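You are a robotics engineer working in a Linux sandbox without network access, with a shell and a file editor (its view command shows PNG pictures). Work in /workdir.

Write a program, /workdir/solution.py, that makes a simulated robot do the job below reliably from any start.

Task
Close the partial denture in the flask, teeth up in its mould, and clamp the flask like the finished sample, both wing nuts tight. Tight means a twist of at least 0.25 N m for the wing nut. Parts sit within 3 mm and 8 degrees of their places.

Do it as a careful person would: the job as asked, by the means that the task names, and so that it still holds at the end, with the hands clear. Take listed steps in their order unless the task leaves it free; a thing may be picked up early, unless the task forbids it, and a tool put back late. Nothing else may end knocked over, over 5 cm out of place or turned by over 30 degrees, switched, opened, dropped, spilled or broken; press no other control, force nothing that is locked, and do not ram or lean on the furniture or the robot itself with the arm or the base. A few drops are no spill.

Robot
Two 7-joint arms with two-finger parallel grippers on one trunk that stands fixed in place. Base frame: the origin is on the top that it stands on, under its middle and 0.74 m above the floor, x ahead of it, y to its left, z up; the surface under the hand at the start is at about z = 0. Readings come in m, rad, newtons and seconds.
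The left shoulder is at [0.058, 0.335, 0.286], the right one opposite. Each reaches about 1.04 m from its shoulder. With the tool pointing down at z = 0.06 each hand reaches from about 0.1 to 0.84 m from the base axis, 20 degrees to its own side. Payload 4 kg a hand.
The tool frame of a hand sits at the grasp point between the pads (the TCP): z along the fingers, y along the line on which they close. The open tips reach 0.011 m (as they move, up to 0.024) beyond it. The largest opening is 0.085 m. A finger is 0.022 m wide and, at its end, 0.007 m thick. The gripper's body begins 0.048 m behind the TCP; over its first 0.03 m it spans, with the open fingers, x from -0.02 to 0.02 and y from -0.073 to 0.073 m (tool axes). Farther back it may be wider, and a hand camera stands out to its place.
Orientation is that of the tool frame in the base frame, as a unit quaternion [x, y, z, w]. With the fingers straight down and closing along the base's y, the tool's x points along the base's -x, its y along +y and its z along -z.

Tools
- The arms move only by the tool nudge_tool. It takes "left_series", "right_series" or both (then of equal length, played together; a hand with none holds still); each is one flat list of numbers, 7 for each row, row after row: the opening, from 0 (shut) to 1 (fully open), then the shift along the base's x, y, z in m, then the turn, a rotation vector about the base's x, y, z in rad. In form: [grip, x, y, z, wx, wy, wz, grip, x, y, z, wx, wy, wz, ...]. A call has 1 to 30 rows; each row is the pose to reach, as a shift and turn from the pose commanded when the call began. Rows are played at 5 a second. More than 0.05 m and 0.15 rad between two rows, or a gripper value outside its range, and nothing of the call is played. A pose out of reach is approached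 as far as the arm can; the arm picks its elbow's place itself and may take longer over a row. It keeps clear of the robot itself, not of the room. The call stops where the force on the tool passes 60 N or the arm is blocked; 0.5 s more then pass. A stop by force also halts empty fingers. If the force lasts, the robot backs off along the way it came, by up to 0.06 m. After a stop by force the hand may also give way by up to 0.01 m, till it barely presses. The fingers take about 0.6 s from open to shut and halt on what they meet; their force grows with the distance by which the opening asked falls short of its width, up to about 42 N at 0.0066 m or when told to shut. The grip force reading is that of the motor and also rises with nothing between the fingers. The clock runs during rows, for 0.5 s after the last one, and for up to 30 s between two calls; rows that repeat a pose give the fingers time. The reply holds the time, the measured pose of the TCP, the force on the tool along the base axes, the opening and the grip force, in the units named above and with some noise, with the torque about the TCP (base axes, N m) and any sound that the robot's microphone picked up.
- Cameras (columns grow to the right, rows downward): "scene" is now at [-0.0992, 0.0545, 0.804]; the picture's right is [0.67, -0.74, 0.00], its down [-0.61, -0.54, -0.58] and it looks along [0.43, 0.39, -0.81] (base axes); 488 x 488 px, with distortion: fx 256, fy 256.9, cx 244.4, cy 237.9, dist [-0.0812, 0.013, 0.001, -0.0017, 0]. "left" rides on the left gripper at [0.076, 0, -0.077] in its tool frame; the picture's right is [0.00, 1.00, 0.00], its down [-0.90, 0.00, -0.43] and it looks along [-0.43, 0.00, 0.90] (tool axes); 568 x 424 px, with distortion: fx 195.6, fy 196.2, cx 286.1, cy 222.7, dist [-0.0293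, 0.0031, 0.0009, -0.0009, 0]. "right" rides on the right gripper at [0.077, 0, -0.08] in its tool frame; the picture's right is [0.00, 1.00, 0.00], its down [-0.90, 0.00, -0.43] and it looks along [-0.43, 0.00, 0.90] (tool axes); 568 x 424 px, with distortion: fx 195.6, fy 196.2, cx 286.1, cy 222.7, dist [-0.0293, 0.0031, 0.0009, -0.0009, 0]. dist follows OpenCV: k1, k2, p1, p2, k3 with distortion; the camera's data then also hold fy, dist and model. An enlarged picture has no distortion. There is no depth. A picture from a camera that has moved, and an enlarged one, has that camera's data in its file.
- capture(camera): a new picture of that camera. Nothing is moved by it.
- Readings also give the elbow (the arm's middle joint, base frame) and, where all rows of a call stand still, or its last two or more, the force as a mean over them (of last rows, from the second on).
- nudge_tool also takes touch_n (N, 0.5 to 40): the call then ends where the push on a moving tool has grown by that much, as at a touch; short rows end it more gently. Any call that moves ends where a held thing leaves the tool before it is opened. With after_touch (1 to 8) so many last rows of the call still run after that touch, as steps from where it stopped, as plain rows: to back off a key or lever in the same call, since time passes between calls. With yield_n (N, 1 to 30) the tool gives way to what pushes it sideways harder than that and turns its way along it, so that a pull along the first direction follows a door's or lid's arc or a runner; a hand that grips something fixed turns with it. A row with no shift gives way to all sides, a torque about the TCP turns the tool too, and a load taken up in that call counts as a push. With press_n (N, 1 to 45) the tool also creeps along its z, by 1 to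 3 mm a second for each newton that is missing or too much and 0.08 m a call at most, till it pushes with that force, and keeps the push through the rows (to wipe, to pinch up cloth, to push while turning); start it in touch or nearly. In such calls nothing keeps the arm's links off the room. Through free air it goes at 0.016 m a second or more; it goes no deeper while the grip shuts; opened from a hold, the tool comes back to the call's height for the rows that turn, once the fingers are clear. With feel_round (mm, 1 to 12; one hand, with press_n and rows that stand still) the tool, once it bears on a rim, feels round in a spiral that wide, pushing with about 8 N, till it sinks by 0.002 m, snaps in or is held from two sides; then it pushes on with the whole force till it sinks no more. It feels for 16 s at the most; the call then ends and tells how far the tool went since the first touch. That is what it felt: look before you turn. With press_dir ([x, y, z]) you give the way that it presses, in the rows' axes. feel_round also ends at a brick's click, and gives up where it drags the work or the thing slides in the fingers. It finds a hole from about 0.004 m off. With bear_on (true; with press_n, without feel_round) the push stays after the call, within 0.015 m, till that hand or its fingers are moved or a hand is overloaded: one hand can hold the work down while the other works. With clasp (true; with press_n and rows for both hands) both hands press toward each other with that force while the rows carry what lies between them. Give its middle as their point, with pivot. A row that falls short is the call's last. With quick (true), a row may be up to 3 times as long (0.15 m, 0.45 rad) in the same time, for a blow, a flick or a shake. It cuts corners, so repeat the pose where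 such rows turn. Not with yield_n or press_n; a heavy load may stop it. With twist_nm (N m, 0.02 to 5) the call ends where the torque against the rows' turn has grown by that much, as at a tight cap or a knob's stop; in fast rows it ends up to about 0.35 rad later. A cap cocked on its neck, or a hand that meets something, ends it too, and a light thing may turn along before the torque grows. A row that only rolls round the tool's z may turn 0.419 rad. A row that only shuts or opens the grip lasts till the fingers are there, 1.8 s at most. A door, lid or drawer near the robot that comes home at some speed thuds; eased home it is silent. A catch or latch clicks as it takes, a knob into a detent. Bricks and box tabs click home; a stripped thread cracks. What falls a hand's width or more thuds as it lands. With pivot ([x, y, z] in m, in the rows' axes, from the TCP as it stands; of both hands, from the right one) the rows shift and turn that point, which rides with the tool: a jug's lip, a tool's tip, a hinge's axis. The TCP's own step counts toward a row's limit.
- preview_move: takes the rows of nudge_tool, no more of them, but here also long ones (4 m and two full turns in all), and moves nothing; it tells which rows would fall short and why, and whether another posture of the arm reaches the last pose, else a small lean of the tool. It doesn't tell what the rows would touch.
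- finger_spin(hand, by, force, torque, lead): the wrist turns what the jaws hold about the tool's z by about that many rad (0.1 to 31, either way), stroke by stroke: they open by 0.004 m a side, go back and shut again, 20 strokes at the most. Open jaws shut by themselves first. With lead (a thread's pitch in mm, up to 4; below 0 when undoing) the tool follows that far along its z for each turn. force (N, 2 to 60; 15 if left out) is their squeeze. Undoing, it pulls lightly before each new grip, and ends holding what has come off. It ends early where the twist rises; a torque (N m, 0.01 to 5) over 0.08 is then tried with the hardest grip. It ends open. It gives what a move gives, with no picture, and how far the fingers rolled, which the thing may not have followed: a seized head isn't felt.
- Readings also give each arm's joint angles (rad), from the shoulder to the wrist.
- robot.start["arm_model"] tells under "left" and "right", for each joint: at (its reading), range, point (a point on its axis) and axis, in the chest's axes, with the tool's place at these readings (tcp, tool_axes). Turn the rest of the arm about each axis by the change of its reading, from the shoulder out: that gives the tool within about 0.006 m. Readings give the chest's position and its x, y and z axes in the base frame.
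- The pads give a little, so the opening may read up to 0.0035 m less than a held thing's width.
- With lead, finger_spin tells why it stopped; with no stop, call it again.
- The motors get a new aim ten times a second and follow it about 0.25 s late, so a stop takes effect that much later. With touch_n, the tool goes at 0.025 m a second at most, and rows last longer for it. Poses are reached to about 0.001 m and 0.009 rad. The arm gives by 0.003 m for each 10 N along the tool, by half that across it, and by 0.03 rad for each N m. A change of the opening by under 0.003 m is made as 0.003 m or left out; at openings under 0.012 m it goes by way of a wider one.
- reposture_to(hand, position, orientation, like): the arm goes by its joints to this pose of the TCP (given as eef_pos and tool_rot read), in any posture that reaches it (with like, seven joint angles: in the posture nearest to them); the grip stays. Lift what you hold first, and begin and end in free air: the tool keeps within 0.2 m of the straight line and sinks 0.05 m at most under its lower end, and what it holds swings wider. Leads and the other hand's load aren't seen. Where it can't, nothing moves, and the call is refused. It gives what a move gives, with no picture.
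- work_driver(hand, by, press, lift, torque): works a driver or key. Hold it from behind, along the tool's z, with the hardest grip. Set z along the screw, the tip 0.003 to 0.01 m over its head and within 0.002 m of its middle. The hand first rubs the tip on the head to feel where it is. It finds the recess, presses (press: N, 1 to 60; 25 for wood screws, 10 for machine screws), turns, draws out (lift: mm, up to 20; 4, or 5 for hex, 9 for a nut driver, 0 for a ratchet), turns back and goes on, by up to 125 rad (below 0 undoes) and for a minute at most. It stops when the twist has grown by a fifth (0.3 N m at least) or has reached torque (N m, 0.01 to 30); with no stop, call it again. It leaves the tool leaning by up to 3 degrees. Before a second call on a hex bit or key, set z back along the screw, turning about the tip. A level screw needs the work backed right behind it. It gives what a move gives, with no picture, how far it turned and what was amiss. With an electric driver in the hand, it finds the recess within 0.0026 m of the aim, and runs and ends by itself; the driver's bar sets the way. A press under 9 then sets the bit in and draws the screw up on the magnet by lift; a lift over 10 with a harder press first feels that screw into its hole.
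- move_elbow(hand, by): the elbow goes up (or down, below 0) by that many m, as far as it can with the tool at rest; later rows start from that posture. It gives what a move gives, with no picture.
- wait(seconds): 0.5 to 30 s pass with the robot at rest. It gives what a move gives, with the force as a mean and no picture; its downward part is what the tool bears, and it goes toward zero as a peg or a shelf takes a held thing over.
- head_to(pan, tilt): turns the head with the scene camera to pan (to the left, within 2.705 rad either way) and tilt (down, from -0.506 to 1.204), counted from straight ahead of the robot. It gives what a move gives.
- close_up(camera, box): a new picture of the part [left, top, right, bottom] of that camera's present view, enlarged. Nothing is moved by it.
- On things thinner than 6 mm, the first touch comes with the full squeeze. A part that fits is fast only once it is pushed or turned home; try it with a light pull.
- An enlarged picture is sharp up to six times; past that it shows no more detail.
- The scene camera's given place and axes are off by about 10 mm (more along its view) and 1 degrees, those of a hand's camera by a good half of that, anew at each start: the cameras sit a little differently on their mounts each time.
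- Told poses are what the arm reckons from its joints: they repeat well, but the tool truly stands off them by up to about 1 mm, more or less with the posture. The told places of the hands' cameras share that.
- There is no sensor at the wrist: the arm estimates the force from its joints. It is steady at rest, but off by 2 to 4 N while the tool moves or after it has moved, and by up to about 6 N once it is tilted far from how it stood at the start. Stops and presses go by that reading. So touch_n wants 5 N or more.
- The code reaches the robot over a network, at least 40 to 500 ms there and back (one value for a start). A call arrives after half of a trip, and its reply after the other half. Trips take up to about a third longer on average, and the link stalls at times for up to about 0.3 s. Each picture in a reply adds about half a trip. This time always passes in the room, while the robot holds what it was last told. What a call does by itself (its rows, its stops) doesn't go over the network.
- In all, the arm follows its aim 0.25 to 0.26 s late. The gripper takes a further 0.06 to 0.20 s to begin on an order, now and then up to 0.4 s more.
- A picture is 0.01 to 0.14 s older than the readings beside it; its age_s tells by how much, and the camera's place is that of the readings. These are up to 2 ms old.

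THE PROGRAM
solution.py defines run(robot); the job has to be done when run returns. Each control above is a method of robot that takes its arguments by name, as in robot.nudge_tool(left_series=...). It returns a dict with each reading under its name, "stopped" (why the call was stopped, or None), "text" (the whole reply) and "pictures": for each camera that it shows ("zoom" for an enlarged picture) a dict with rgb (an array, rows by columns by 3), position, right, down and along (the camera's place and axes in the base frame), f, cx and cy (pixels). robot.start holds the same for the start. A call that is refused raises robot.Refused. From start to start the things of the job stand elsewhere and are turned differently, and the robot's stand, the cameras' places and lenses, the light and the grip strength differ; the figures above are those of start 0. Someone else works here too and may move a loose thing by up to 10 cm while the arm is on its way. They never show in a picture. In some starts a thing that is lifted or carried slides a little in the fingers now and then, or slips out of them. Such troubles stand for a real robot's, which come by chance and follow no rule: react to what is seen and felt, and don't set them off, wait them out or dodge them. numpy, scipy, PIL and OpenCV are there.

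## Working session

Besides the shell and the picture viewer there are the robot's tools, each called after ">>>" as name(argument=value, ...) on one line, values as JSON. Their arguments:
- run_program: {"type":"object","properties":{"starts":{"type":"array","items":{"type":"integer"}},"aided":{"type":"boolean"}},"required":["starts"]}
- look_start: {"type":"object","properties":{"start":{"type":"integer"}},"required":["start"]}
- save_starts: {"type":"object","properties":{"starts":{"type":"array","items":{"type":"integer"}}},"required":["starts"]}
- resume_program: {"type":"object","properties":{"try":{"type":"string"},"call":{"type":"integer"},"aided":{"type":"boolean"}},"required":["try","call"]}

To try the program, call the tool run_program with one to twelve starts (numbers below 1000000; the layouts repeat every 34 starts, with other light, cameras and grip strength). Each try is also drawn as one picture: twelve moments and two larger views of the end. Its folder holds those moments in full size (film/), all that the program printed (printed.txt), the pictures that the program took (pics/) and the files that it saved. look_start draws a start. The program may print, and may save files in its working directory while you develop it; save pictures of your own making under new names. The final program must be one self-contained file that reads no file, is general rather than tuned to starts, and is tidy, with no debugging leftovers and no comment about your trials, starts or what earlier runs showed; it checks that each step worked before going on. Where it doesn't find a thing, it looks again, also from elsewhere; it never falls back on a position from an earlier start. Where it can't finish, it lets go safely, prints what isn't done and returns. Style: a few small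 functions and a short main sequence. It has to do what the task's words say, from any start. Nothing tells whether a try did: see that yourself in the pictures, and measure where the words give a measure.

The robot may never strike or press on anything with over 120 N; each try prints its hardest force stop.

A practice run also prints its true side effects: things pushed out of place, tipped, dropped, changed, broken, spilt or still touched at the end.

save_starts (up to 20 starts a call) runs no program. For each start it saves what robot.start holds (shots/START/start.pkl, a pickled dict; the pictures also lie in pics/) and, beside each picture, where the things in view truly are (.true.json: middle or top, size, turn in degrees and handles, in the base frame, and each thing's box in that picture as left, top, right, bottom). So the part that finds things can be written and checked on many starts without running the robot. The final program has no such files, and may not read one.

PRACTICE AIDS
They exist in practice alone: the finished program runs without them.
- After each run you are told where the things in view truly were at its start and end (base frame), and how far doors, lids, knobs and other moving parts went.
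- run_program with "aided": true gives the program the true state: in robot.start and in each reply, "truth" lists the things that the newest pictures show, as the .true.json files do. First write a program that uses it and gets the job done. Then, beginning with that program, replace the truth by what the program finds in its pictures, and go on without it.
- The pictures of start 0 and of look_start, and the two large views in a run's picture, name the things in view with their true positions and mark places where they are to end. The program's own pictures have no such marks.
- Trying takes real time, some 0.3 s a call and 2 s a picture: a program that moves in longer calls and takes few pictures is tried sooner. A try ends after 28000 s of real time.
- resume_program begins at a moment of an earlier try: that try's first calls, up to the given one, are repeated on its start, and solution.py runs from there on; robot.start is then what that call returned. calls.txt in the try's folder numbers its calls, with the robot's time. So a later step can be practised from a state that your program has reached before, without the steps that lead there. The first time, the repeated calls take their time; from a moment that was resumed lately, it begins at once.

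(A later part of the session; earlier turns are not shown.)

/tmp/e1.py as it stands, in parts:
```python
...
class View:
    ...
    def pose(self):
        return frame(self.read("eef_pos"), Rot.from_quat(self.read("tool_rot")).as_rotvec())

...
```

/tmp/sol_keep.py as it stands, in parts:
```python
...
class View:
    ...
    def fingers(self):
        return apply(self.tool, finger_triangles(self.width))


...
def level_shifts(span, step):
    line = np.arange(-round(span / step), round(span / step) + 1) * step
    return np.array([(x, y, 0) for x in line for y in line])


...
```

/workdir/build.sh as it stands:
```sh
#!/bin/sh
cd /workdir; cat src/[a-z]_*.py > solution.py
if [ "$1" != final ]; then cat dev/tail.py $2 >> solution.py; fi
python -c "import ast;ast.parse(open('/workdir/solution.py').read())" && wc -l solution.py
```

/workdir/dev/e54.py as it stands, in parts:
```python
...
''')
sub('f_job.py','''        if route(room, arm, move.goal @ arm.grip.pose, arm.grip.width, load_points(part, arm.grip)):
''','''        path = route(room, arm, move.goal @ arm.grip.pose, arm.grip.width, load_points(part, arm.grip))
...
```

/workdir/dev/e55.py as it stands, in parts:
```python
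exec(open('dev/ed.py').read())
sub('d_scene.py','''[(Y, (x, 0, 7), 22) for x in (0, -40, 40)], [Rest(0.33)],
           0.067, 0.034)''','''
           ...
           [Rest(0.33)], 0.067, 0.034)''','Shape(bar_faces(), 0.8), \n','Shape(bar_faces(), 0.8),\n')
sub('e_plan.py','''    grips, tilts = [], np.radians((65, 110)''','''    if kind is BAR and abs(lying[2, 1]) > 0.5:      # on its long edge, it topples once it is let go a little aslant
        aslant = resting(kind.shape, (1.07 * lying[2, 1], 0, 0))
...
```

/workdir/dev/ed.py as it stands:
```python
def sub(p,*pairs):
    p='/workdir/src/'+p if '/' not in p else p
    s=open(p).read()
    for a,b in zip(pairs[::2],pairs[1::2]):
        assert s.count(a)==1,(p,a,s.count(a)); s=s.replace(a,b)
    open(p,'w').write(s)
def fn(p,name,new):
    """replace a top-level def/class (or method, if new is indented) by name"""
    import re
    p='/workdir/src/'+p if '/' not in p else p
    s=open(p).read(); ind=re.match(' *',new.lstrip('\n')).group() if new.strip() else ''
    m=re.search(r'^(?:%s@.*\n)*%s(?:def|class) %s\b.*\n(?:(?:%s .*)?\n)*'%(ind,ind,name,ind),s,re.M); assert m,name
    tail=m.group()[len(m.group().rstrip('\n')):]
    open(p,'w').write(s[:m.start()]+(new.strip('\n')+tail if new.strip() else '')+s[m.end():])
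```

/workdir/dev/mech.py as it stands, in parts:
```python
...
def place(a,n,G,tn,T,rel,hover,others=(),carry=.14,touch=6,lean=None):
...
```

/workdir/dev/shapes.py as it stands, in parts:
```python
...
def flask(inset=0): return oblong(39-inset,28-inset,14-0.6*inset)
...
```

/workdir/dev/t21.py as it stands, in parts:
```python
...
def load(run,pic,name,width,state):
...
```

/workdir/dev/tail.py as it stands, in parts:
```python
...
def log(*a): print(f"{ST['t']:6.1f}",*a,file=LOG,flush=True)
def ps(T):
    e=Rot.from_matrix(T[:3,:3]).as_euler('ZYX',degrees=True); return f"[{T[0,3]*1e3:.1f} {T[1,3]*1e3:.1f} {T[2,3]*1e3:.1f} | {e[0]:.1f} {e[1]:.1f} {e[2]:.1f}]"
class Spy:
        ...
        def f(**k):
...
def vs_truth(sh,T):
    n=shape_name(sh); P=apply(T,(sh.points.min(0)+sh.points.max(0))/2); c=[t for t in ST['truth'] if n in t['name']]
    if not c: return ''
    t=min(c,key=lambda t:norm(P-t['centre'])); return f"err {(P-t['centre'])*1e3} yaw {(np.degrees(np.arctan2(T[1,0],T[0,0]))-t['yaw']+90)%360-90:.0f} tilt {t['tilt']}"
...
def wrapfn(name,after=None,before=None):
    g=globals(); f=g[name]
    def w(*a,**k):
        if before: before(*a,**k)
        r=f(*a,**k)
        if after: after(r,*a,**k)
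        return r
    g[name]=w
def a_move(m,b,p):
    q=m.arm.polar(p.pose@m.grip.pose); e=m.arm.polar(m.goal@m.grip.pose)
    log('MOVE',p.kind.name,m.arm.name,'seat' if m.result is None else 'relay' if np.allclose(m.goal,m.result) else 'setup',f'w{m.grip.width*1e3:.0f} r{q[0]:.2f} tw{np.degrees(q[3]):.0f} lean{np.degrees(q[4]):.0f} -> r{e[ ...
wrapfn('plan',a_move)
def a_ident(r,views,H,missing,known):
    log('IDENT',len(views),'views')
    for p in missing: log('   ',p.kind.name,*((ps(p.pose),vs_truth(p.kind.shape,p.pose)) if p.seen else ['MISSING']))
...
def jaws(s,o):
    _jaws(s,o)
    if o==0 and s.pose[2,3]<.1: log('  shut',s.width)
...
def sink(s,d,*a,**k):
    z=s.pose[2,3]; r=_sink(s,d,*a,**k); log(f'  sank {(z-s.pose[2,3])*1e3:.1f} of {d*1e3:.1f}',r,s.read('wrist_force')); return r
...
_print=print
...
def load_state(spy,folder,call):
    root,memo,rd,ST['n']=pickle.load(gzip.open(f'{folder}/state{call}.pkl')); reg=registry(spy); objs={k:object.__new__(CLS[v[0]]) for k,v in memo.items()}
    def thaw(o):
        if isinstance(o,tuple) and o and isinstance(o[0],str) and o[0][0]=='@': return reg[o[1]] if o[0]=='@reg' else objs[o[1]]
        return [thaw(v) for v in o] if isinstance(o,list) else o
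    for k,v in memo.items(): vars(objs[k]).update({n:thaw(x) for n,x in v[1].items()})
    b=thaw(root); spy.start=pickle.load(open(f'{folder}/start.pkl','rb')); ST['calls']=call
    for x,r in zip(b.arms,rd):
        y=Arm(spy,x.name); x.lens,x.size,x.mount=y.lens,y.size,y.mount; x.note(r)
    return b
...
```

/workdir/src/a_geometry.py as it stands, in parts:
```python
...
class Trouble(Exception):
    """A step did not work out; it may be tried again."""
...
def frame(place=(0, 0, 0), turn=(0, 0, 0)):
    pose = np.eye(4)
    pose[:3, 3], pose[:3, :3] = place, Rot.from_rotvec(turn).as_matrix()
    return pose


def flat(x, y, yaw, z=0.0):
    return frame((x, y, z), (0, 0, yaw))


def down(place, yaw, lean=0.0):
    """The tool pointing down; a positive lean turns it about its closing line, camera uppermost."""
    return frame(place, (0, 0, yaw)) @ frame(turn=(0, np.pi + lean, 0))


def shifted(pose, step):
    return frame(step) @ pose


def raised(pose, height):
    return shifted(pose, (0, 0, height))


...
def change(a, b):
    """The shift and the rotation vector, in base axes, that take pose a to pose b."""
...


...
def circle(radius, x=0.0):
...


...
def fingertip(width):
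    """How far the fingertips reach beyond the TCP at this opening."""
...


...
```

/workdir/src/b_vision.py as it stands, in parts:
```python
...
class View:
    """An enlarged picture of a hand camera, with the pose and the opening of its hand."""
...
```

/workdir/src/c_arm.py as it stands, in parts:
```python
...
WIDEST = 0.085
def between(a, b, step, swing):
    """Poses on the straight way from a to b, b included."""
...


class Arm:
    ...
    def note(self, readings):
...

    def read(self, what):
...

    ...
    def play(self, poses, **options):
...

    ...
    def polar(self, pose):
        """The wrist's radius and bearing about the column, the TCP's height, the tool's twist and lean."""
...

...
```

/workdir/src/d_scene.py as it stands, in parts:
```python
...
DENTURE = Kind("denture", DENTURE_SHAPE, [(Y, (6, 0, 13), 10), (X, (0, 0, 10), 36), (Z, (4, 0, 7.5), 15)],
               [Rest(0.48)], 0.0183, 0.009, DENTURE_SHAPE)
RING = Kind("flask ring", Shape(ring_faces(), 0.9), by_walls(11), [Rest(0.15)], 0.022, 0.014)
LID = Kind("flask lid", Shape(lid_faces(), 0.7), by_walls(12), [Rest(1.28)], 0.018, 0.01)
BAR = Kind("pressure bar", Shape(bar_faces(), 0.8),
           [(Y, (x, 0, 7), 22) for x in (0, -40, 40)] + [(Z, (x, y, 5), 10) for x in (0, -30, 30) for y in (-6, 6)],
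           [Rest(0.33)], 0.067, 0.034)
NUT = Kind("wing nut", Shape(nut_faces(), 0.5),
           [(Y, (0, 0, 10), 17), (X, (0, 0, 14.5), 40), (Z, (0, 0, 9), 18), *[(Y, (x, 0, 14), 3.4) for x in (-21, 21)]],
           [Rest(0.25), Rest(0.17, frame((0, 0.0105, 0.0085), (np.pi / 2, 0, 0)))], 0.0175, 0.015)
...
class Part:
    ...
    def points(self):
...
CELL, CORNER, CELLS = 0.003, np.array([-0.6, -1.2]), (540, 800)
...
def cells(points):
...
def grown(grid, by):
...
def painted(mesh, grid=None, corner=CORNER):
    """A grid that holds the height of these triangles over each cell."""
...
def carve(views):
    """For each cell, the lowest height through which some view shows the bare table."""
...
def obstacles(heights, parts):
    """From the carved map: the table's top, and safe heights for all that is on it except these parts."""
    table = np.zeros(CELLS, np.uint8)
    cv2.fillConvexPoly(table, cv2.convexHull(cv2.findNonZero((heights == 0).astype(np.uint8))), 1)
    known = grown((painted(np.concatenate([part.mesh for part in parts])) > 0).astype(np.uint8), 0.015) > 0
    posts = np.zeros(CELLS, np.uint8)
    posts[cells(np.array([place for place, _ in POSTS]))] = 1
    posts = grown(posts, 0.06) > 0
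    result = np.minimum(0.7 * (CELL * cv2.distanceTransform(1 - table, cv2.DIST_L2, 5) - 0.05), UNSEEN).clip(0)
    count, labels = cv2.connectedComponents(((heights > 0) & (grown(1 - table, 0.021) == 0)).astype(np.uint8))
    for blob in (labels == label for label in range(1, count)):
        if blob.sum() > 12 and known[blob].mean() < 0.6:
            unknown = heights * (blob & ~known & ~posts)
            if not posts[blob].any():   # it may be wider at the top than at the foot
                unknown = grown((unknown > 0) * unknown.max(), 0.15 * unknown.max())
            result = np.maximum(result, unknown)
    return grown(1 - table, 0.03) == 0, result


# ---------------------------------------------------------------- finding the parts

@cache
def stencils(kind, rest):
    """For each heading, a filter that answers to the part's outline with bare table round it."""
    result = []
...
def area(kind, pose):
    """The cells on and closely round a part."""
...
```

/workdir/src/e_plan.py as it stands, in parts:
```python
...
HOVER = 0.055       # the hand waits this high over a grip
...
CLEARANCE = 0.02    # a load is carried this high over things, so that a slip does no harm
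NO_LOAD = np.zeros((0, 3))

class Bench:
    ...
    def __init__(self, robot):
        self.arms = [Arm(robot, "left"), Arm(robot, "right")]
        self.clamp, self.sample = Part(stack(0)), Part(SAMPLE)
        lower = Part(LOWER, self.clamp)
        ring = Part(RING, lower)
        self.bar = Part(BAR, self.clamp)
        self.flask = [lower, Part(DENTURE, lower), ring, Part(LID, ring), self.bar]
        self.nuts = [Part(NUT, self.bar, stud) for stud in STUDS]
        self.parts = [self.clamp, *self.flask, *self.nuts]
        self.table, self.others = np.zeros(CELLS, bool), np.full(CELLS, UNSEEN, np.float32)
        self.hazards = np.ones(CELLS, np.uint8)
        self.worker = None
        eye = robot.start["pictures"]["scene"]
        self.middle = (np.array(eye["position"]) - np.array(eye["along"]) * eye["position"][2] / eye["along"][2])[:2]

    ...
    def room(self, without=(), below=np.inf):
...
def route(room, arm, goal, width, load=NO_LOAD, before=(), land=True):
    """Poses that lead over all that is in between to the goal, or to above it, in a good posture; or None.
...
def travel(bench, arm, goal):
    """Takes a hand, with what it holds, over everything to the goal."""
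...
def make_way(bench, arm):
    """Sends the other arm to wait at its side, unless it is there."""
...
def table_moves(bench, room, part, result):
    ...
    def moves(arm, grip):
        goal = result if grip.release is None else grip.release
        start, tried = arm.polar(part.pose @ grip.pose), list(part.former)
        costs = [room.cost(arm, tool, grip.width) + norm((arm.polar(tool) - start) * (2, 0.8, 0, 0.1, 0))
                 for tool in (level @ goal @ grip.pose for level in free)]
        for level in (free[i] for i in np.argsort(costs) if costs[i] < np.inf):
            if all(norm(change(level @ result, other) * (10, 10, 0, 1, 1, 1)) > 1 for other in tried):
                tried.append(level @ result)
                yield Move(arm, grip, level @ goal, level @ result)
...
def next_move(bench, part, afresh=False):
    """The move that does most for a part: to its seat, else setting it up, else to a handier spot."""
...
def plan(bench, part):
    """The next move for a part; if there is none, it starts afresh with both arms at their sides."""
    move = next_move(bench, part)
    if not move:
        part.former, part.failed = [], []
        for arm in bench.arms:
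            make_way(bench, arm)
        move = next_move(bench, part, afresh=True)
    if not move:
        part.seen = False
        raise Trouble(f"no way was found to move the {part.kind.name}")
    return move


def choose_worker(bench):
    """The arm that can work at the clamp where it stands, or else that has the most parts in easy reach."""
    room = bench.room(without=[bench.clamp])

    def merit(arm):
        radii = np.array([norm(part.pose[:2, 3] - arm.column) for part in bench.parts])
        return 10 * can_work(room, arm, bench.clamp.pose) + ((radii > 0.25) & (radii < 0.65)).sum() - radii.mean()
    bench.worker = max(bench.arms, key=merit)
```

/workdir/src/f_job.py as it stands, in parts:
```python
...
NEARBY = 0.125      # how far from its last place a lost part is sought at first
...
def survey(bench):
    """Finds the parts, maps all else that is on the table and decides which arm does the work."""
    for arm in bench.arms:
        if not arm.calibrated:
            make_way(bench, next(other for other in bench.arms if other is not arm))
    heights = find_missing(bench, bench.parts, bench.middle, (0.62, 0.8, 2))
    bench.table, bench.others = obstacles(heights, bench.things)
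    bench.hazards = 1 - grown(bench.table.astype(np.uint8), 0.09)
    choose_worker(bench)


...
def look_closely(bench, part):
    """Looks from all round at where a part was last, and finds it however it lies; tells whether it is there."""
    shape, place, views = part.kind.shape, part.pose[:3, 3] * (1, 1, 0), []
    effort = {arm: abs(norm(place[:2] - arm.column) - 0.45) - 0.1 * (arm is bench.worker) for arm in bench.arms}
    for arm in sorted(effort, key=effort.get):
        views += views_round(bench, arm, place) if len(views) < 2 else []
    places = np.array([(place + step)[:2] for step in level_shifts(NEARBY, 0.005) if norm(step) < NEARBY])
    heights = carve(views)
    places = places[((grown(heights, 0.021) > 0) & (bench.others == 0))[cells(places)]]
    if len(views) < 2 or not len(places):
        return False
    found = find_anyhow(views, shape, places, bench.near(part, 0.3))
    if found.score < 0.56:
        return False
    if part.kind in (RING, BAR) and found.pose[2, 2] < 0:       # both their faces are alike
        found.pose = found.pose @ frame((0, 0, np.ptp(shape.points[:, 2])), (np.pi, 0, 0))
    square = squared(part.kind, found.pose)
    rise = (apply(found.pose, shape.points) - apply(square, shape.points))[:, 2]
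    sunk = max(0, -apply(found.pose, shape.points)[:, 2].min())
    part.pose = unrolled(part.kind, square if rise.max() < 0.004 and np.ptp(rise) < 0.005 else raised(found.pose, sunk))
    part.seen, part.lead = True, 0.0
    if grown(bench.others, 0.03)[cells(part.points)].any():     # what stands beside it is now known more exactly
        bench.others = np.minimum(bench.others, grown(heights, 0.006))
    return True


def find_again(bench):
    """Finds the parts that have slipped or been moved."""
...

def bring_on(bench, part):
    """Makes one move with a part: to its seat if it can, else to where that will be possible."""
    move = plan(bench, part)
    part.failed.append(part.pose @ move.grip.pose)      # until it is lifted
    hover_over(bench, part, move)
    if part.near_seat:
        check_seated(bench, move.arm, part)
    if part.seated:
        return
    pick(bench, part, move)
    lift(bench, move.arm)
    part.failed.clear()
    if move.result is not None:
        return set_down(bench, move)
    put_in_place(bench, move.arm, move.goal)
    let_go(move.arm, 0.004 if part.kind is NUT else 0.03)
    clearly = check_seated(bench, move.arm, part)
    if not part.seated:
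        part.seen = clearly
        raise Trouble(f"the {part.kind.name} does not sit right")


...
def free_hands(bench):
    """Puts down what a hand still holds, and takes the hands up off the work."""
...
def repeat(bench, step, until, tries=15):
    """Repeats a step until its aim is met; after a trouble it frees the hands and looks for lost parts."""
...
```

```bash
cd /workdir && python - <<'E'
exec(open('dev/ed.py').read())
sub('e_plan.py',
'''        self.hazards = np.ones(CELLS, np.uint8)
''','''        self.hazards, self.exposure = np.ones(CELLS, np.uint8), np.zeros(CELLS)
''',
'''        costs = [room.cost(arm, tool, grip.width) + norm((arm.polar(tool) - start) * (2, 0.8, 0, 0.1, 0))
                 for tool in (level @ goal @ grip.pose for level in free)]
''','''        costs = [room.cost(arm, tool, grip.width) + norm((arm.polar(tool) - start) * (2, 0.8, 0, 0.1, 0))
                 + bench.exposure[cells(level[:2, 3])] for level in free for tool in [level @ goal @ grip.pose]]
''',
'''        move = next_move(bench, part, afresh=True)
    if not move:
        part.seen = False
        raise Trouble(f"no way was found to move the {part.kind.name}")
    return move
''','''        move = next_move(bench, part, afresh=True)
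    return move


def drags(bench, room, part):
    """Arms, poses of their shut fingers on a part's middle and steps that draw it into the open; the best first."""
    outline, middle = part.points[::6, :2], part.points.mean(0)[:2]
    tips = (*middle, max(0.006, painted(part.mesh)[cells(middle)]))

    def crowding(step):
        way = cells(outline + np.linspace(0.2, 1, 5)[:, None, None] * step)
        return 20 * (room.narrow[way] > 0).mean() + (room.generous[way] > 0).mean() + bench.exposure[way].mean()

    tools = [down(tips, yaw, lean) @ frame((0, 0, -fingertip(0)))
             for yaw, lean in product(np.radians(range(0, 360, 20)), np.radians((0, -20, 20, 40)))]
    options = [(room.cost(arm, tool, 0) + room.cost(arm, shifted(tool, (*step, 0)), 0) + cost, arm, tool, (*step, 0))
               for step in sorted(circle(DRAG), key=crowding)[:3] if bench.table[cells(middle + step)]
               for cost in [crowding(step)] for arm, tool in product(bench.arms, tools)]
    return [option[1:] for option in sorted(options, key=lambda option: option[0]) if option[0] < np.inf]
''',
'''NO_LOAD = np''','''DRAG = 0.06         # a part that is hemmed in is drawn so far into the open
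NO_LOAD = np''')
sub('d_scene.py',
'''    return grown(1 - table, 0.03) == 0, result
''','''    return grown(1 - table, 0.03) == 0, result


def exposure(table, others):
    """The cost of working at each cell: a part that falls near an edge or beside a thing is hard to get back."""
    margins = CELL * cv2.distanceTransform((table & (others == 0)).astype(np.uint8), cv2.DIST_L2, 5)
    return 10 * np.maximum(0, 0.1 - margins)
''')
sub('f_job.py',
'''    choose_worker(bench)
''','''    bench.exposure = exposure(bench.table, bench.others)
    choose_worker(bench)
''',
'''def bring_on(bench, part):
    """Makes one move with a part: to its seat if it can, else to where that will be possible."""
    move = plan(bench, part)
''','''def drag_free(bench, part):
    """Slides a part that can't be gripped where it lies over the table, with the tips of shut fingers."""
    room, part.seen = bench.room(without=[part]), False
    for arm, tool, step in drags(bench, room, part)[:12] if part.points[:, 2].min() < 0.004 else ():
        make_way(bench, arm)
        if route(room, arm, tool, 0):
            arm.jaws(0)
            travel(bench, arm, raised(tool, 0.025))
            arm.sink(0.028)
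            arm.play(between(arm.pose, shifted(arm.pose, step), 0.005, 1), press_n=10, press_dir=[0, 0, -1])
            part.pose = shifted(part.pose, step)
            return arm.move(raised(arm.pose, HOVER))
    raise Trouble(f"no way was found to move the {part.kind.name}")


def bring_on(bench, part):
    """Makes one move with a part: to its seat if it can, else to where that will be possible."""
    move = plan(bench, part)
    if not move:
        return drag_free(bench, part)
''')
sub('/workdir/dev/tail.py','''def a_move(m,b,p):
''','''def a_move(m,b,p):
    if not m: return log('NOMOVE',p.kind.name,ps(p.pose))
''',
'''b=thaw(root); spy.start''','''b=thaw(root); b.exposure=exposure(b.table,b.others); spy.start''',
'''wrapfn('plan',a_move)
''','''wrapfn('plan',a_move)
wrapfn('drag_free',lambda r,b,p:log('DRAGGED',p.kind.name,ps(p.pose),vs_truth(p.kind.shape,p.pose)))
''')
E
cat > dev/x_lid.py <<'E'

_load=load_state
def load_state(spy,folder,call):
    now=spy.start; b=_load(spy,folder,call)
    for x in b.arms: x.note(now); x.opening=x.width
    lid=b.flask[3]; lid.pose=flat(0.287,-0.041,0); lid.seen=False; lid.former=[]; lid.failed=[]
    ST['calls']=487
    return b
def do_job(bench):
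    part=bench.flask[3]
    repeat(bench, lambda: bring_on(bench, part), lambda: part.seated)
E
echo "068_start4010 180" > dev/resume.txt; ./build.sh dev dev/x_lid.py; sed -n 483,490p runs/066_start4010/calls.txt
```

```text
2124 solution.py
483 714.6 s preview_move
484 719.3 s nudge_tool
485 720.9 s nudge_tool
486 721.0 s preview_move
487 726.3 s nudge_tool
488 729.0 s nudge_tool
489 729.0 s close_up
490 729.1 s preview_move
```

>>> resume_program(try="066_start4010", call=488, aided=true)

```text
start 4010: the program ran to its end; ended at 1661 s after 1574 calls; force stops 0; side effects: none; picture: runs/069_start4010/film.png
truly, at the start (base frame, m): flask clamp middle [0.121, 0.639, 0.047], turned -132.0 degrees; lower flask half middle [0.329, 0.363, 0.016], turned -72.0 degrees; partial denture middle [0.366, 0.579, 0.008], turned 163.0 degrees; flask ring middle [0.33, 0.493, 0.012], turned 112.0 degrees; flask lid middle [0.009, 0.212, 0.008], turned 34.0 degrees; pressure bar middle [0.209, 0.366, 0.005], turned 90.0 degrees; wing nut middle [0.322, 0.706, 0.009], turned -146.0 degrees; wing nut middle [0.128, 0.445, 0.009], turned -166.0 degrees; folded yellow t-shirt middle [0.202, -0.155, 0.031], turned 91.0 degrees; folded yellow t-shirt middle [0.199, -0.159, 0.01], turned 89.0 degrees
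truly, at the end (base frame, m): flask clamp middle [0.121, 0.639, 0.047], turned -132.0 degrees; lower flask half middle [0.121, 0.639, 0.028], turned 47.0 degrees; partial denture middle [0.121, 0.639, 0.038], turned 47.0 degrees; flask ring middle [0.121, 0.639, 0.046], turned 47.0 degrees; flask lid middle [0.287, -0.041, 0.008], turned -144.0 degrees; pressure bar middle [0.209, 0.366, 0.005], turned 90.0 degrees; wing nut middle [0.322, 0.706, 0.009], turned -146.0 degrees; wing nut middle [0.128, 0.445, 0.009], turned -166.0 degrees
Trouble: not found: flask lid
Trouble: no way was found to move the flask lid
Trouble: no way was found to move the flask lid
Trouble: no way was found to move the flask lid
Trouble: no way was found to move the flask lid
Trouble: no way was found to move the flask lid
Trouble: no way was found to move the flask lid
Trouble: no way was found to move the flask lid
Trouble: no way was found to move the flask lid
Trouble: no way was found to move the flask lid
Trouble: no way was found to move the flask lid
Trouble: no way was found to move the flask lid
Trouble: no way was found to move the flask lid
Trouble: no way was found to move the flask lid
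Trouble: no way was found to move the flask lid
Stopped, as no way was found to move the flask lid. Not done: the flask lid is not in its place; the pressure bar is not in its place; the wing nut is not in its place; the wing nut is not in its place
```

```bash
cd /workdir && grep -v "  at \|preview" runs/069_start4010/log.txt | head -30 | cut -c1-200; ls runs/069_start4010 | head -40 | tr '\n' ' '
```

```text
 731.8     reply move_elbow ['left hand out of reach, approached as far as the arm can: row 1']
 735.5     reply move_elbow ['left hand out of reach, approached as far as the arm can: row 1']
 739.5     reply move_elbow ['left hand out of reach, approached as far as the arm can: row 1']
 743.8     reply move_elbow ['left hand out of reach, approached as far as the arm can: row 1']
 748.1     reply move_elbow ['left hand out of reach, approached as far as the arm can: row 1']
 748.1 REFUSED nudge_tool 1.0023529411764704 is not a number from 0 to 1
 752.2     reply move_elbow ['left hand out of reach, approached as far as the arm can: row 1']
 752.2 REFUSED nudge_tool 1.0023529411764704 is not a number from 0 to 1
 756.3     reply move_elbow ['left hand out of reach, approached as far as the arm can: row 1']
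 756.3 REFUSED nudge_tool 1.0023529411764704 is not a number from 0 to 1
 760.4     reply move_elbow ['left hand out of reach, approached as far as the arm can: row 1']
 760.4 REFUSED nudge_tool 1.0023529411764704 is not a number from 0 to 1
 764.5     reply move_elbow ['left hand out of reach, approached as far as the arm can: row 1']
 768.2     reply move_elbow ['left hand out of reach, approached as far as the arm can: row 1']
 772.2     reply move_elbow ['left hand out of reach, approached as far as the arm can: row 1']
 772.2 REFUSED nudge_tool 1.0023529411764704 is not a number from 0 to 1
 776.4     reply move_elbow ['left hand out of reach, approached as far as the arm can: row 1']
 776.4 REFUSED nudge_tool 1.0023529411764704 is not a number from 0 to 1
 776.4 IDENT 0 views
 776.4     flask lid MISSING
 781.3     reply move_elbow ['left hand out of reach, approached as far as the arm can: row 1']
 785.4     reply move_elbow ['left hand out of reach, approached as far as the arm can: row 1']
 789.5     reply move_elbow ['left hand out of reach, approached as far as the arm can: row 1']
 789.5 REFUSED nudge_tool 1.0023529411764704 is not a number from 0 to 1
 793.7     reply move_elbow ['left hand out of reach, approached as far as the arm can: row 1']
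 793.7 REFUSED nudge_tool 1.0023529411764704 is not a number from 0 to 1
 797.9     reply move_elbow ['left hand out of reach, approached as far as the arm can: row 1']
 797.9 REFUSED nudge_tool 1.0023529411764704 is not a number from 0 to 1
 797.9 IDENT 0 views
 797.9     flask lid MISSING
any1.jpg any1.pkl any10.jpg any10.pkl any11.jpg any11.pkl any12.jpg any12.pkl any13.jpg any13.pkl any14.jpg any14.pkl any2.jpg any2.pkl any3.jpg any3.pkl any4.jpg any4.pkl any5.jpg any5.pkl any6.jpg any6.pkl any7.jpg any7.pkl any8.jpg any8.pkl any9.jpg any9.pkl calls.txt carve1.png carve2.png carve3.png carve4.png carve5.png carve6.png carve7.png film film.png log.txt pics 
```

```bash
cd /workdir && sed -i 's/x.opening=x.width/x.opening=min(WIDEST,x.width)/' dev/x_lid.py && grep "ANY\|NOMOVE" runs/069_start4010/log.txt | head -6 | cut -c1-200; ls runs/069_start4010/state* | head -3; cat > dev/t41.py <<'E'
import sys,os,glob; os.chdir('/tmp'); sys.path.insert(0,'/workdir')
src=''.join(open(f).read() for f in sorted(glob.glob('/workdir/src/[a-z]_*.py')))+open('/workdir/dev/tail.py').read(); exec(src)
class R: Refused=Exception; start=None
spy=Spy(R); f=sorted(glob.glob('/workdir/runs/069_start4010/state*'),key=lambda s:int(s.split('state')[1][:-4]))[0]
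import shutil; shutil.copy('/workdir/runs/068_start4010/start.pkl','/workdir/runs/069_start4010/start.pkl')
b=load_state(spy,'/workdir/runs/069_start4010',int(f.split('state')[1][:-4])); lid=b.flask[3]; _print(f,ps(lid.pose),lid.points[:,2].min())
room=b.room(without=[lid]); d=drags(b,room,lid); _print(len(d),[(a.name,ps(t),s) for a,t,s in d[:3]])
i,j=cells(lid.pose[:3,3]); np.set_printoptions(precision=0,linewidth=220)
_print((room.narrow[i-30:i+31:3,j-30:j+31:3]*1000).astype(int))
E
python dev/t41.py
```

```text
 868.6 ANY1 flask lid 4 315 1.10 [286.7 -40.3 14.9 | 35.6 0.4 178.6] err [-0.2  0.5 -0.6] yaw 180 tilt 180 (real 765s)
 898.2 NOMOVE flask lid [286.8 -40.7 15.0 | 35.7 0.0 180.0]
 919.4 ANY2 flask lid 4 447 1.10 [286.7 -40.1 14.5 | -144.4 -0.2 -178.6] err [-0.2  0.7 -1. ] yaw -0 tilt 180 (real 825s)
 951.5 NOMOVE flask lid [286.8 -40.5 15.0 | -144.4 0.0 180.0]
 986.1 ANY3 flask lid 4 447 1.09 [286.9 -40.3 14.9 | -144.4 -1.1 -178.7] err [-0.1  0.5 -0.5] yaw -0 tilt 180 (real 902s)
1017.8 NOMOVE flask lid [286.9 -40.7 15.0 | -144.3 0.0 -180.0]
runs/069_start4010/state531.pkl
runs/069_start4010/state548.pkl
runs/069_start4010/state582.pkl
/workdir/runs/069_start4010/state531.pkl [286.8 -40.7 15.0 | 35.7 0.0 180.0] 0.0
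0 []
[[180 180 180 170 150 120 100  60   0   0   0   0   0   0   0   0   0   0   0   0   0]
 [180 180 180 170 150 120 100  60   0   0   0   0   0   0   0   0   0   0   0   0   0]
 [180 180 180 170 150 120  80  60   0   0   0   0   0   0   0   0   0   0   0   0   0]
 [180 180 180 170 150 120  80  45   0   0   0   0   0   0   0   0   0   0   0   0   0]
 [180 180 180 170 150 120  80   0   0   0   0   0   0   0   0   0   0   0   0   0   0]
 [180 180 180 170 170 150 150   0  20  45   0   0   0   0   0   0   0   0   0   0   0]
 [180 170 180 170 170 170 150  45  45  60  45   0   0   0   0   0   0   0   0   0   0]
 [180 180 180 180 180 170 150  60  60  80  60   0   0   0   0   0   0   0   0   0   0]
 [180 180 180 180 180 150 150 150  80  80  80   0   0   0   0   0   0   0   0   0   0]
 [180 180 180 180 150 150 150 120  80 100 100   0   0   0   0   0   0   0   0   0   0]
 [180 180 180 120 120 120 120 120  80 100 100   0   0   0   0   0   0   0   0   0   0]
 [180 100 100 120 100 120 100  60  80  80  80   0   0   0   0   0   0   0   0   0   0]
 [100 100 100 100  80 100  60  45  60  80  80   0   0   0   0   0   0   0   0   0   0]
 [ 80  80  80  80  80  60  45  12  45  60  60   0   0   0   0   0   0   0   0   0   0]
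 [ 60  60  60  60  60  45   0   0  20  45  45   0   0   0   0   0   0   0   0   0   0]
 [ 45  45  45  45  45   0   0   0   0   0   0   0   0   0   0   0   0   0   0   0   0]
 [  0   0   0   0   0   0   0   0   0   0   0   0   0   0   0   0   0   0   0   0   0]
 [  0   0   0   0   0   0   0   0   0   0   0   0   0   0   0   0   0   0   0   0   0]
 [  0   0   0   0   0   0   0   0   0   0   0   0   0   0   0   0   0   0   0   0   0]
 [  0   0   0   0   0   0   0   0   0   0   0   0   0   0   0   0   0   0   0   0   0]
 [  0   0   0   0   0   0   0   0   0   0   0   0   0   0   0   0   0   0   0   0   0]]
```

```bash
cd /workdir && python - <<'E'
exec(open('dev/ed.py').read())
sub('f_job.py',
'''        bench.others = np.minimum(bench.others, grown(heights, 0.006))
''','''        bench.others = np.minimum(bench.others, grown(heights, 0.006)) * ~area(part.kind, part.pose)
''')
E
sed -n 1,48p src/b_vision.py | grep -v "^$" | head -40
cat > dev/t42.py <<'E'
exec(open('/workdir/dev/t41.py').read().split("room=b.room")[0])
others0=b.others.copy()
b.others=b.others*~area(lid.kind,lid.pose)
room=b.room(without=[lid]); t=time.time(); d=drags(b,room,lid); _print(len(d),time.time()-t,*[(a.name,ps(t),np.round(s,3).tolist(),round(room.cost(a,t,0),2)) for a,t,s in d[:4]],sep='\n')
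name,places,known,truth,vs=pickle.load(open('/workdir/runs/069_start4010/any1.pkl','rb'))
views=[]
for v in vs:
    w=object.__new__(View); rgb=cv2.imdecode(v['im'],1); arm=b.arms[v['arm']=='right']
    arm.note({**arm.readings,f'{arm.name}_width':v['width']})
    w=View(arm,dict(rgb=rgb,f=v['f'],cx=v['centre'][0],cy=v['centre'][1],position=v['camera'][:3,3],right=v['camera'][:3,0],down=v['camera'][:3,1],along=v['camera'][:3,2],age_s=0))
    w.tool=v['tool']; w.width=v['width']; _print(ps(w.camera)) if 0 else 0
    views.append((w,v))
pickle.dump(0,open('/tmp/x','wb'))
_print([k for k in vars(views[0][0])], [k for k,x in vars(View).items() if not k.startswith('__')])
E
python dev/t42.py
```

```text
# ---------------------------------------------------------------- fitting shapes to pictures
class View:
    """An enlarged picture of a hand camera, with the pose and the opening of its hand."""
    def __init__(self, arm, picture):
        self.arm, self.tool, self.width = arm, arm.pose, arm.width
        self.f, self.centre = picture["f"], np.array([picture["cx"], picture["cy"]])
        self.rgb, self.size = picture["rgb"], np.array(picture["rgb"].shape[1::-1])
    @property
    @lru_cache(maxsize=6)
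    def image(self):
        return cv2.GaussianBlur(self.rgb.astype(np.float32), (0, 0), 0.8)
    @property
    def camera(self):
        return self.tool @ changed(self.arm.mount, self.arm.mount_error)
    def pixels(self, points):
        seen = apply(inv(self.camera), points)
        return self.centre + self.f * seen[..., :2] / np.maximum(seen[..., 2:], 1e-3)
    def shows(self, pixels, border=0):
        return ((pixels >= border) & (pixels <= self.size - 1 - border)).all(-1)
    def fingers(self):
        return apply(self.tool, finger_triangles(self.width))
def sample(image, pixels):
    return cv2.remap(image, pixels.astype(np.float32), None, cv2.INTER_LINEAR, borderMode=cv2.BORDER_REPLICATE)
def hidden(eye, points, mesh):
    """Which of the points the triangles hide from the eye."""
    a, b, c = (mesh - eye).transpose(1, 0, 2)
    normal = np.cross(b - a, c - a)
    offset = (normal * a).sum(1)
    a, b, c, normal, offset = (v[offset < 0] for v in (a, b, c, normal, offset))
    rays = unit(points - eye)
    i, j = np.nonzero((rays @ np.cross(a, b).T <= 0) & (rays @ np.cross(b, c).T <= 0) & (rays @ np.cross(c, a).T <= 0))
    result = np.zeros(len(points), bool)
    result[i[offset[j] / (rays[i] * normal[j]).sum(1) < norm(points[i] - eye, axis=1) - 0.0012]] = True
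    return result
/workdir/runs/069_start4010/state531.pkl [286.8 -40.7 15.0 | 35.7 0.0 180.0] 0.0
55
0.17999696731567383
('right', '[291.0 -33.5 37.8 | 60.0 20.0 180.0]', [0.0, 0.06, 0.0], np.float64(0.35))
('right', '[293.2 -35.3 37.8 | 40.0 20.0 180.0]', [0.0, 0.06, 0.0], np.float64(0.35))
('right', '[288.3 -32.5 37.8 | 80.0 20.0 180.0]', [0.0, 0.06, 0.0], np.float64(0.36))
('right', '[291.0 -33.5 37.8 | 60.0 20.0 180.0]', [0.019, 0.057, 0.0], np.float64(0.35))
['arm', 'tool', 'width', 'f', 'centre', 'rgb', 'size'] ['image', 'camera', 'pixels', 'shows', 'fingers']
```

```bash
cd /workdir && cat >> dev/t42.py <<'E'
views=[w for w,v in views]
for w in views: w.rgb=np.ascontiguousarray(w.rgb)
heights=carve(views); place=lid.pose[:3,3]*(1,1,0)
allp=np.array([(place+s)[:2] for s in level_shifts(NEARBY,0.005) if norm(s)<NEARBY])
for nm,ok in (('old',others0==0),('band',grown((others0==0).astype(np.uint8),0.03)>0)):
    P=allp[((grown(heights,0.021)>0)&ok)[cells(allp)]]; P=P[norm(P-place[:2],axis=1)>0.05]
    for k in (NUT,DENTURE,BAR,RING,LID):
        t=time.time(); f=_fa(views,k.shape,P,[lid]); _print(nm,len(P),k.name,round(f.score,2),ps(f.pose),round(time.time()-t))
E
sed -i 's|^others0=|_fa=None\nexec(src.split("# ======== development")[0].split("def find_anyhow")[1].split("\\n\\n\\n")[0].join(["def _fa",""]))\nothers0=|' dev/t42.py; python dev/t42.py | tail -10
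```

```text
old 261 wing nut 0.23 [323.1 -99.3 18.9 | -72.5 47.8 104.0] 14
old 261 denture 0.46 [210.9 -85.7 27.8 | 174.8 6.8 143.0] 14
old 261 pressure bar 0.51 [211.0 -78.8 15.9 | 173.0 5.2 -79.5] 13
old 261 flask ring 0.19 [161.1 -83.0 7.7 | 176.7 2.5 -73.2] 14
old 261 flask lid 0.24 [174.0 -76.9 3.5 | 178.8 5.1 -60.4] 14
band 477 wing nut 0.24 [312.2 -96.0 15.2 | -78.6 69.7 112.8] 19
band 477 denture 0.46 [153.4 -78.4 22.4 | -8.8 -2.5 -161.9] 19
band 477 pressure bar 0.52 [189.8 -76.6 13.2 | -6.1 -6.8 79.4] 18
band 477 flask ring 0.3 [161.1 -97.3 22.2 | 174.4 -0.6 97.2] 19
band 477 flask lid 0.42 [292.9 -126.8 17.4 | 90.4 1.5 7.5] 19
```

```bash
cd /workdir && python - <<'E'
exec(open('dev/ed.py').read())
sub('f_job.py',
'''    heights = carve(views)
    places = places[((grown(heights, 0.021) > 0) & (bench.others == 0))[cells(places)]]
''','''    heights, vacant = carve(views), (bench.others == 0).astype(np.uint8)
    places = places[((grown(heights, 0.021) > 0) & (grown(vacant, 0.03) > 0))[cells(places)]]
''')
E
./build.sh dev dev/x_lid.py
```

```text
2124 solution.py
```

>>> resume_program(try="066_start4010", call=488, aided=true)

```text
start 4010: the program ran to its end; ended at 969 s after 111 calls; force stops 0; side effects: none; picture: runs/070_start4010/film.png
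truly, at the start (base frame, m): flask clamp middle [0.121, 0.639, 0.047], turned -132.0 degrees; lower flask half middle [0.329, 0.363, 0.016], turned -72.0 degrees; partial denture middle [0.366, 0.579, 0.008], turned 163.0 degrees; flask ring middle [0.33, 0.493, 0.012], turned 112.0 degrees; flask lid middle [0.009, 0.212, 0.008], turned 34.0 degrees; pressure bar middle [0.209, 0.366, 0.005], turned 90.0 degrees; wing nut middle [0.322, 0.706, 0.009], turned -146.0 degrees; wing nut middle [0.128, 0.445, 0.009], turned -166.0 degrees; folded yellow t-shirt middle [0.202, -0.155, 0.031], turned 91.0 degrees; folded yellow t-shirt middle [0.199, -0.159, 0.01], turned 89.0 degrees
truly, at the end (base frame, m): flask clamp middle [0.121, 0.639, 0.047], turned -132.0 degrees; lower flask half middle [0.121, 0.639, 0.028], turned 47.0 degrees; flask ring middle [0.121, 0.639, 0.046], turned 47.0 degrees; flask lid middle [0.121, 0.639, 0.06], turned 48.0 degrees; pressure bar middle [0.209, 0.366, 0.005], turned 90.0 degrees; wing nut middle [0.128, 0.445, 0.009], turned -166.0 degrees
The denture is closed in the flask, and both wing nuts are tight.
```

```bash
cd /workdir && grep -v "  at \|preview:\|STATE\|  o[0-9]" runs/070_start4010/log.txt | head -50 | cut -c1-230
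```

```text
 745.9     reply move_elbow ['left hand out of reach, approached as far as the arm can: row 1']
 745.9 ANY1 flask lid 4 569 1.07 [286.5 -40.5 15.0 | 35.5 0.1 178.4] err [-0.4  0.3 -0.5] yaw 179 tilt 180 (real 37s)
 780.5 MOVE flask lid right relay w78 r0.52 tw-138 lean60 -> r0.54 tw-104 [304.7 156.5 15.0 | 80.0 0.0 180.0] (real 61s, previews 7)
 796.5   shut 0.078
 796.5   picked w 0.078
 803.7   sank 11.5 of 13.5 False [2.2, 2.7, -2.1]
 833.6 ANY2 flask lid 4 607 1.19 [304.7 155.7 14.2 | 79.8 -2.1 -179.1] err [ 0.6 -1.  -1.3] yaw 180 tilt 180 (real 128s)
 833.6 MOVE flask lid left setup w56 r0.45 tw-37 lean-40 -> r0.56 tw155 [323.3 186.2 32.4 | 100.0 65.0 0.0] (real 143s, previews 16)
 867.5   shut 0.0561
 867.5   picked w 0.0561
 879.3   sank 10.9 of 13.5 True [0.2, 4.1, -3.5]
 901.0 ANY3 flask lid 4 760 0.95 [326.2 171.0 -1.0 | 100.0 -0.1 0.3] err [ 0.2 -0.  -1.5] yaw 180 tilt 0 (real 209s)
 901.0 MOVE flask lid left seat w56 r0.31 tw-49 lean-0 -> r0.32 tw-31 [120.2 639.2 52.0 | -132.3 0.0 0.0] (real 225s, previews 24)
 941.8   shut 0.0561
 941.8   picked w 0.0561
 949.7      held [0.4 0.0 27.3 | -179.9 0.3 -179.7] -> [0.4 0.0 27.2 | -179.8 0.3 -179.8] err [0.4 0.5 0.1] yaw 179 tilt 0
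 955.9      held [0.4 0.0 27.3 | -179.9 0.3 -179.7] -> [0.5 0.0 27.2 | -179.9 0.2 -179.8] err [-0.3  0.6  0.1] yaw 180 tilt 0
 960.0   sank 9.8 of 13.3 True [-1.1, -0.7, -3.1]
 962.3 PRINT The denture is closed in the flask, and both wing nuts are tight.
 969.1 END real 270 calls 598 previews 27
```

```bash
cd /workdir && cat > dev/x_drag.py <<'E'

_load=load_state
def load_state(spy,folder,call):
    now=spy.start; b=_load(spy,folder,call)
    for x in b.arms: x.note(now); x.opening=min(WIDEST,x.width)
    lid=b.flask[3]; lid.pose=flat(0.287,-0.041,0); lid.seen=False
    return b
_nudge=Arm.nudge
def nudge(s,steps,**k):
    p=s.pose; r=_nudge(s,steps,**k)
    if 'press_n' in k: log('  PRESS',ps(p),'->',ps(s.pose),r,s.read('wrist_force'))
    return r
Arm.nudge=nudge
def do_job(bench):
    repeat(bench, lambda: survey(bench), lambda: bench.worker, tries=3)
    for part in ([bench.flask[3]] if len(bench.stack)>1 else bench.flask+bench.nuts):
        find_again(bench); before=part.pose; log('BEFORE',part.kind.name,ps(before))
        try: drag_free(bench,part)
        except Trouble as t: log('TROUBLE',t); free_hands(bench)
        find_again(bench); log('AFTER',part.kind.name,ps(part.pose),'moved',change(before,part.pose)[:3]*1e3)
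    raise Trouble('the test is over')
E
./build.sh dev dev/x_drag.py
```

```text
2134 solution.py
```

>>> resume_program(try="066_start4010", call=488, aided=true)

```text
start 4010: the program ran to its end; ended at 862 s after 47 calls; force stops 0; side effects: none; picture: runs/071_start4010/film.png
truly, at the start (base frame, m): flask clamp middle [0.121, 0.639, 0.047], turned -132.0 degrees; lower flask half middle [0.329, 0.363, 0.016], turned -72.0 degrees; partial denture middle [0.366, 0.579, 0.008], turned 163.0 degrees; flask ring middle [0.33, 0.493, 0.012], turned 112.0 degrees; flask lid middle [0.009, 0.212, 0.008], turned 34.0 degrees; pressure bar middle [0.209, 0.366, 0.005], turned 90.0 degrees; wing nut middle [0.322, 0.706, 0.009], turned -146.0 degrees; wing nut middle [0.128, 0.445, 0.009], turned -166.0 degrees; folded yellow t-shirt middle [0.202, -0.155, 0.031], turned 91.0 degrees; folded yellow t-shirt middle [0.199, -0.159, 0.01], turned 89.0 degrees
truly, at the end (base frame, m): flask clamp middle [0.121, 0.639, 0.047], turned -132.0 degrees; lower flask half middle [0.121, 0.639, 0.028], turned 47.0 degrees; flask ring middle [0.121, 0.639, 0.046], turned 47.0 degrees; flask lid middle [0.287, 0.019, 0.008], turned -144.0 degrees; pressure bar middle [0.209, 0.366, 0.005], turned 90.0 degrees; wing nut middle [0.322, 0.706, 0.009], turned -146.0 degrees; wing nut middle [0.128, 0.445, 0.009], turned -166.0 degrees
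Stopped, as the test is over. Not done: the flask lid is not in its place; the pressure bar is not in its place; the wing nut is not in its place; the wing nut is not in its place
```

>>> run_program(starts=[4001,4003], aided=true)

```text
start 4001: the program ran to its end; ended at 647 s after 387 calls; force stops 0; side effects: none; picture: runs/072_start4001/film.png
truly, at the start (base frame, m): flask clamp middle [0.12, -0.156, 0.047], turned 66.0 degrees; lower flask half middle [0.119, 0.077, 0.016], turned -174.0 degrees; partial denture middle [-0.005, -0.269, 0.008], turned -54.0 degrees; flask ring middle [0.205, -0.345, 0.012], turned 177.0 degrees; flask lid middle [0.078, 0.207, 0.008], turned -99.0 degrees; pressure bar middle [0.228, 0.013, 0.005], turned -113.0 degrees; wing nut middle [0.23, -0.26, 0.009], turned 160.0 degrees; wing nut middle [0.009, -0.211, 0.009], turned -40.0 degrees; sample sign middle [0.511, -0.12, 0.081], turned -90.0 degrees; finished sample middle [0.396, -0.12, 0.049], turned -75.0 degrees; gauze box middle [0.546, -0.34, 0.03], turned -99.0 degrees; pumice tub middle [0.536, 0.19, 0.05], turned -70.0 degrees
truly, at the end (base frame, m): flask clamp middle [0.12, -0.156, 0.047], turned 66.0 degrees; lower flask half middle [0.175, 0.098, 0.016], turned -174.0 degrees; partial denture middle [-0.005, -0.269, 0.008], turned -54.0 degrees; flask ring middle [0.249, -0.325, 0.012], turned 170.0 degrees; flask lid middle [0.078, 0.16, 0.008], turned -104.0 degrees; pressure bar middle [0.275, 0.049, 0.005], turned -113.0 degrees; wing nut middle [0.276, -0.226, 0.009], turned 159.0 degrees; wing nut middle [0.011, -0.134, 0.009], turned -2.0 degrees; folded yellow t-shirt middle [0.148, 0.505, 0.031], turned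 -89.0 degrees; folded yellow t-shirt middle [0.151, 0.509, 0.01], turned -91.0 degrees
Stopped, as the test is over. Not done: the lower flask half is not in its place; the denture is not in its place; the flask ring is not in its place; the flask lid is not in its place; the pressure bar is not in its place; the wing nut is not in its place; the wing nut is not in its place

start 4003: the program ran to its end; ended at 599 s after 257 calls; force stops 0; side effects: none; picture: runs/072_start4003/film.png
truly, at the start (base frame, m): flask clamp middle [0.285, 0.562, 0.047], turned -7.0 degrees; lower flask half middle [0.233, 0.329, 0.016], turned -1.0 degrees; partial denture middle [0.162, 0.561, 0.008], turned -46.0 degrees; flask ring middle [0.084, 0.665, 0.012], turned 155.0 degrees; flask lid middle [0.235, 0.434, 0.008], turned 10.0 degrees; pressure bar middle [0.146, 0.357, 0.005], turned 86.0 degrees; wing nut middle [0.36, 0.683, 0.009], turned 126.0 degrees; wing nut middle [0.112, 0.554, 0.009], turned 100.0 degrees; folded yellow t-shirt middle [0.202, -0.055, 0.031], turned 91.0 degrees; folded yellow t-shirt middle [0.199, -0.059, 0.01], turned 89.0 degrees
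truly, at the end (base frame, m): flask clamp middle [0.285, 0.562, 0.047], turned -7.0 degrees; lower flask half middle [0.251, 0.274, 0.016], turned -1.0 degrees; partial denture middle [0.189, 0.486, 0.008], turned -45.0 degrees; flask ring middle [0.118, 0.693, 0.012], turned 168.0 degrees; flask lid middle [0.248, 0.393, 0.008], turned 7.0 degrees; pressure bar middle [0.128, 0.412, 0.005], turned 86.0 degrees; wing nut middle [0.302, 0.682, 0.009], turned 126.0 degrees; wing nut middle [0.111, 0.556, 0.009], turned 96.0 degrees; finished sample middle [-0.046, 0.57, 0.049], turned 105.0 degrees
Stopped, as the test is over. Not done: the lower flask half is not in its place; the denture is not in its place; the flask ring is not in its place; the flask lid is not in its place; the pressure bar is not in its place; the wing nut is not in its place; the wing nut is not in its place
```

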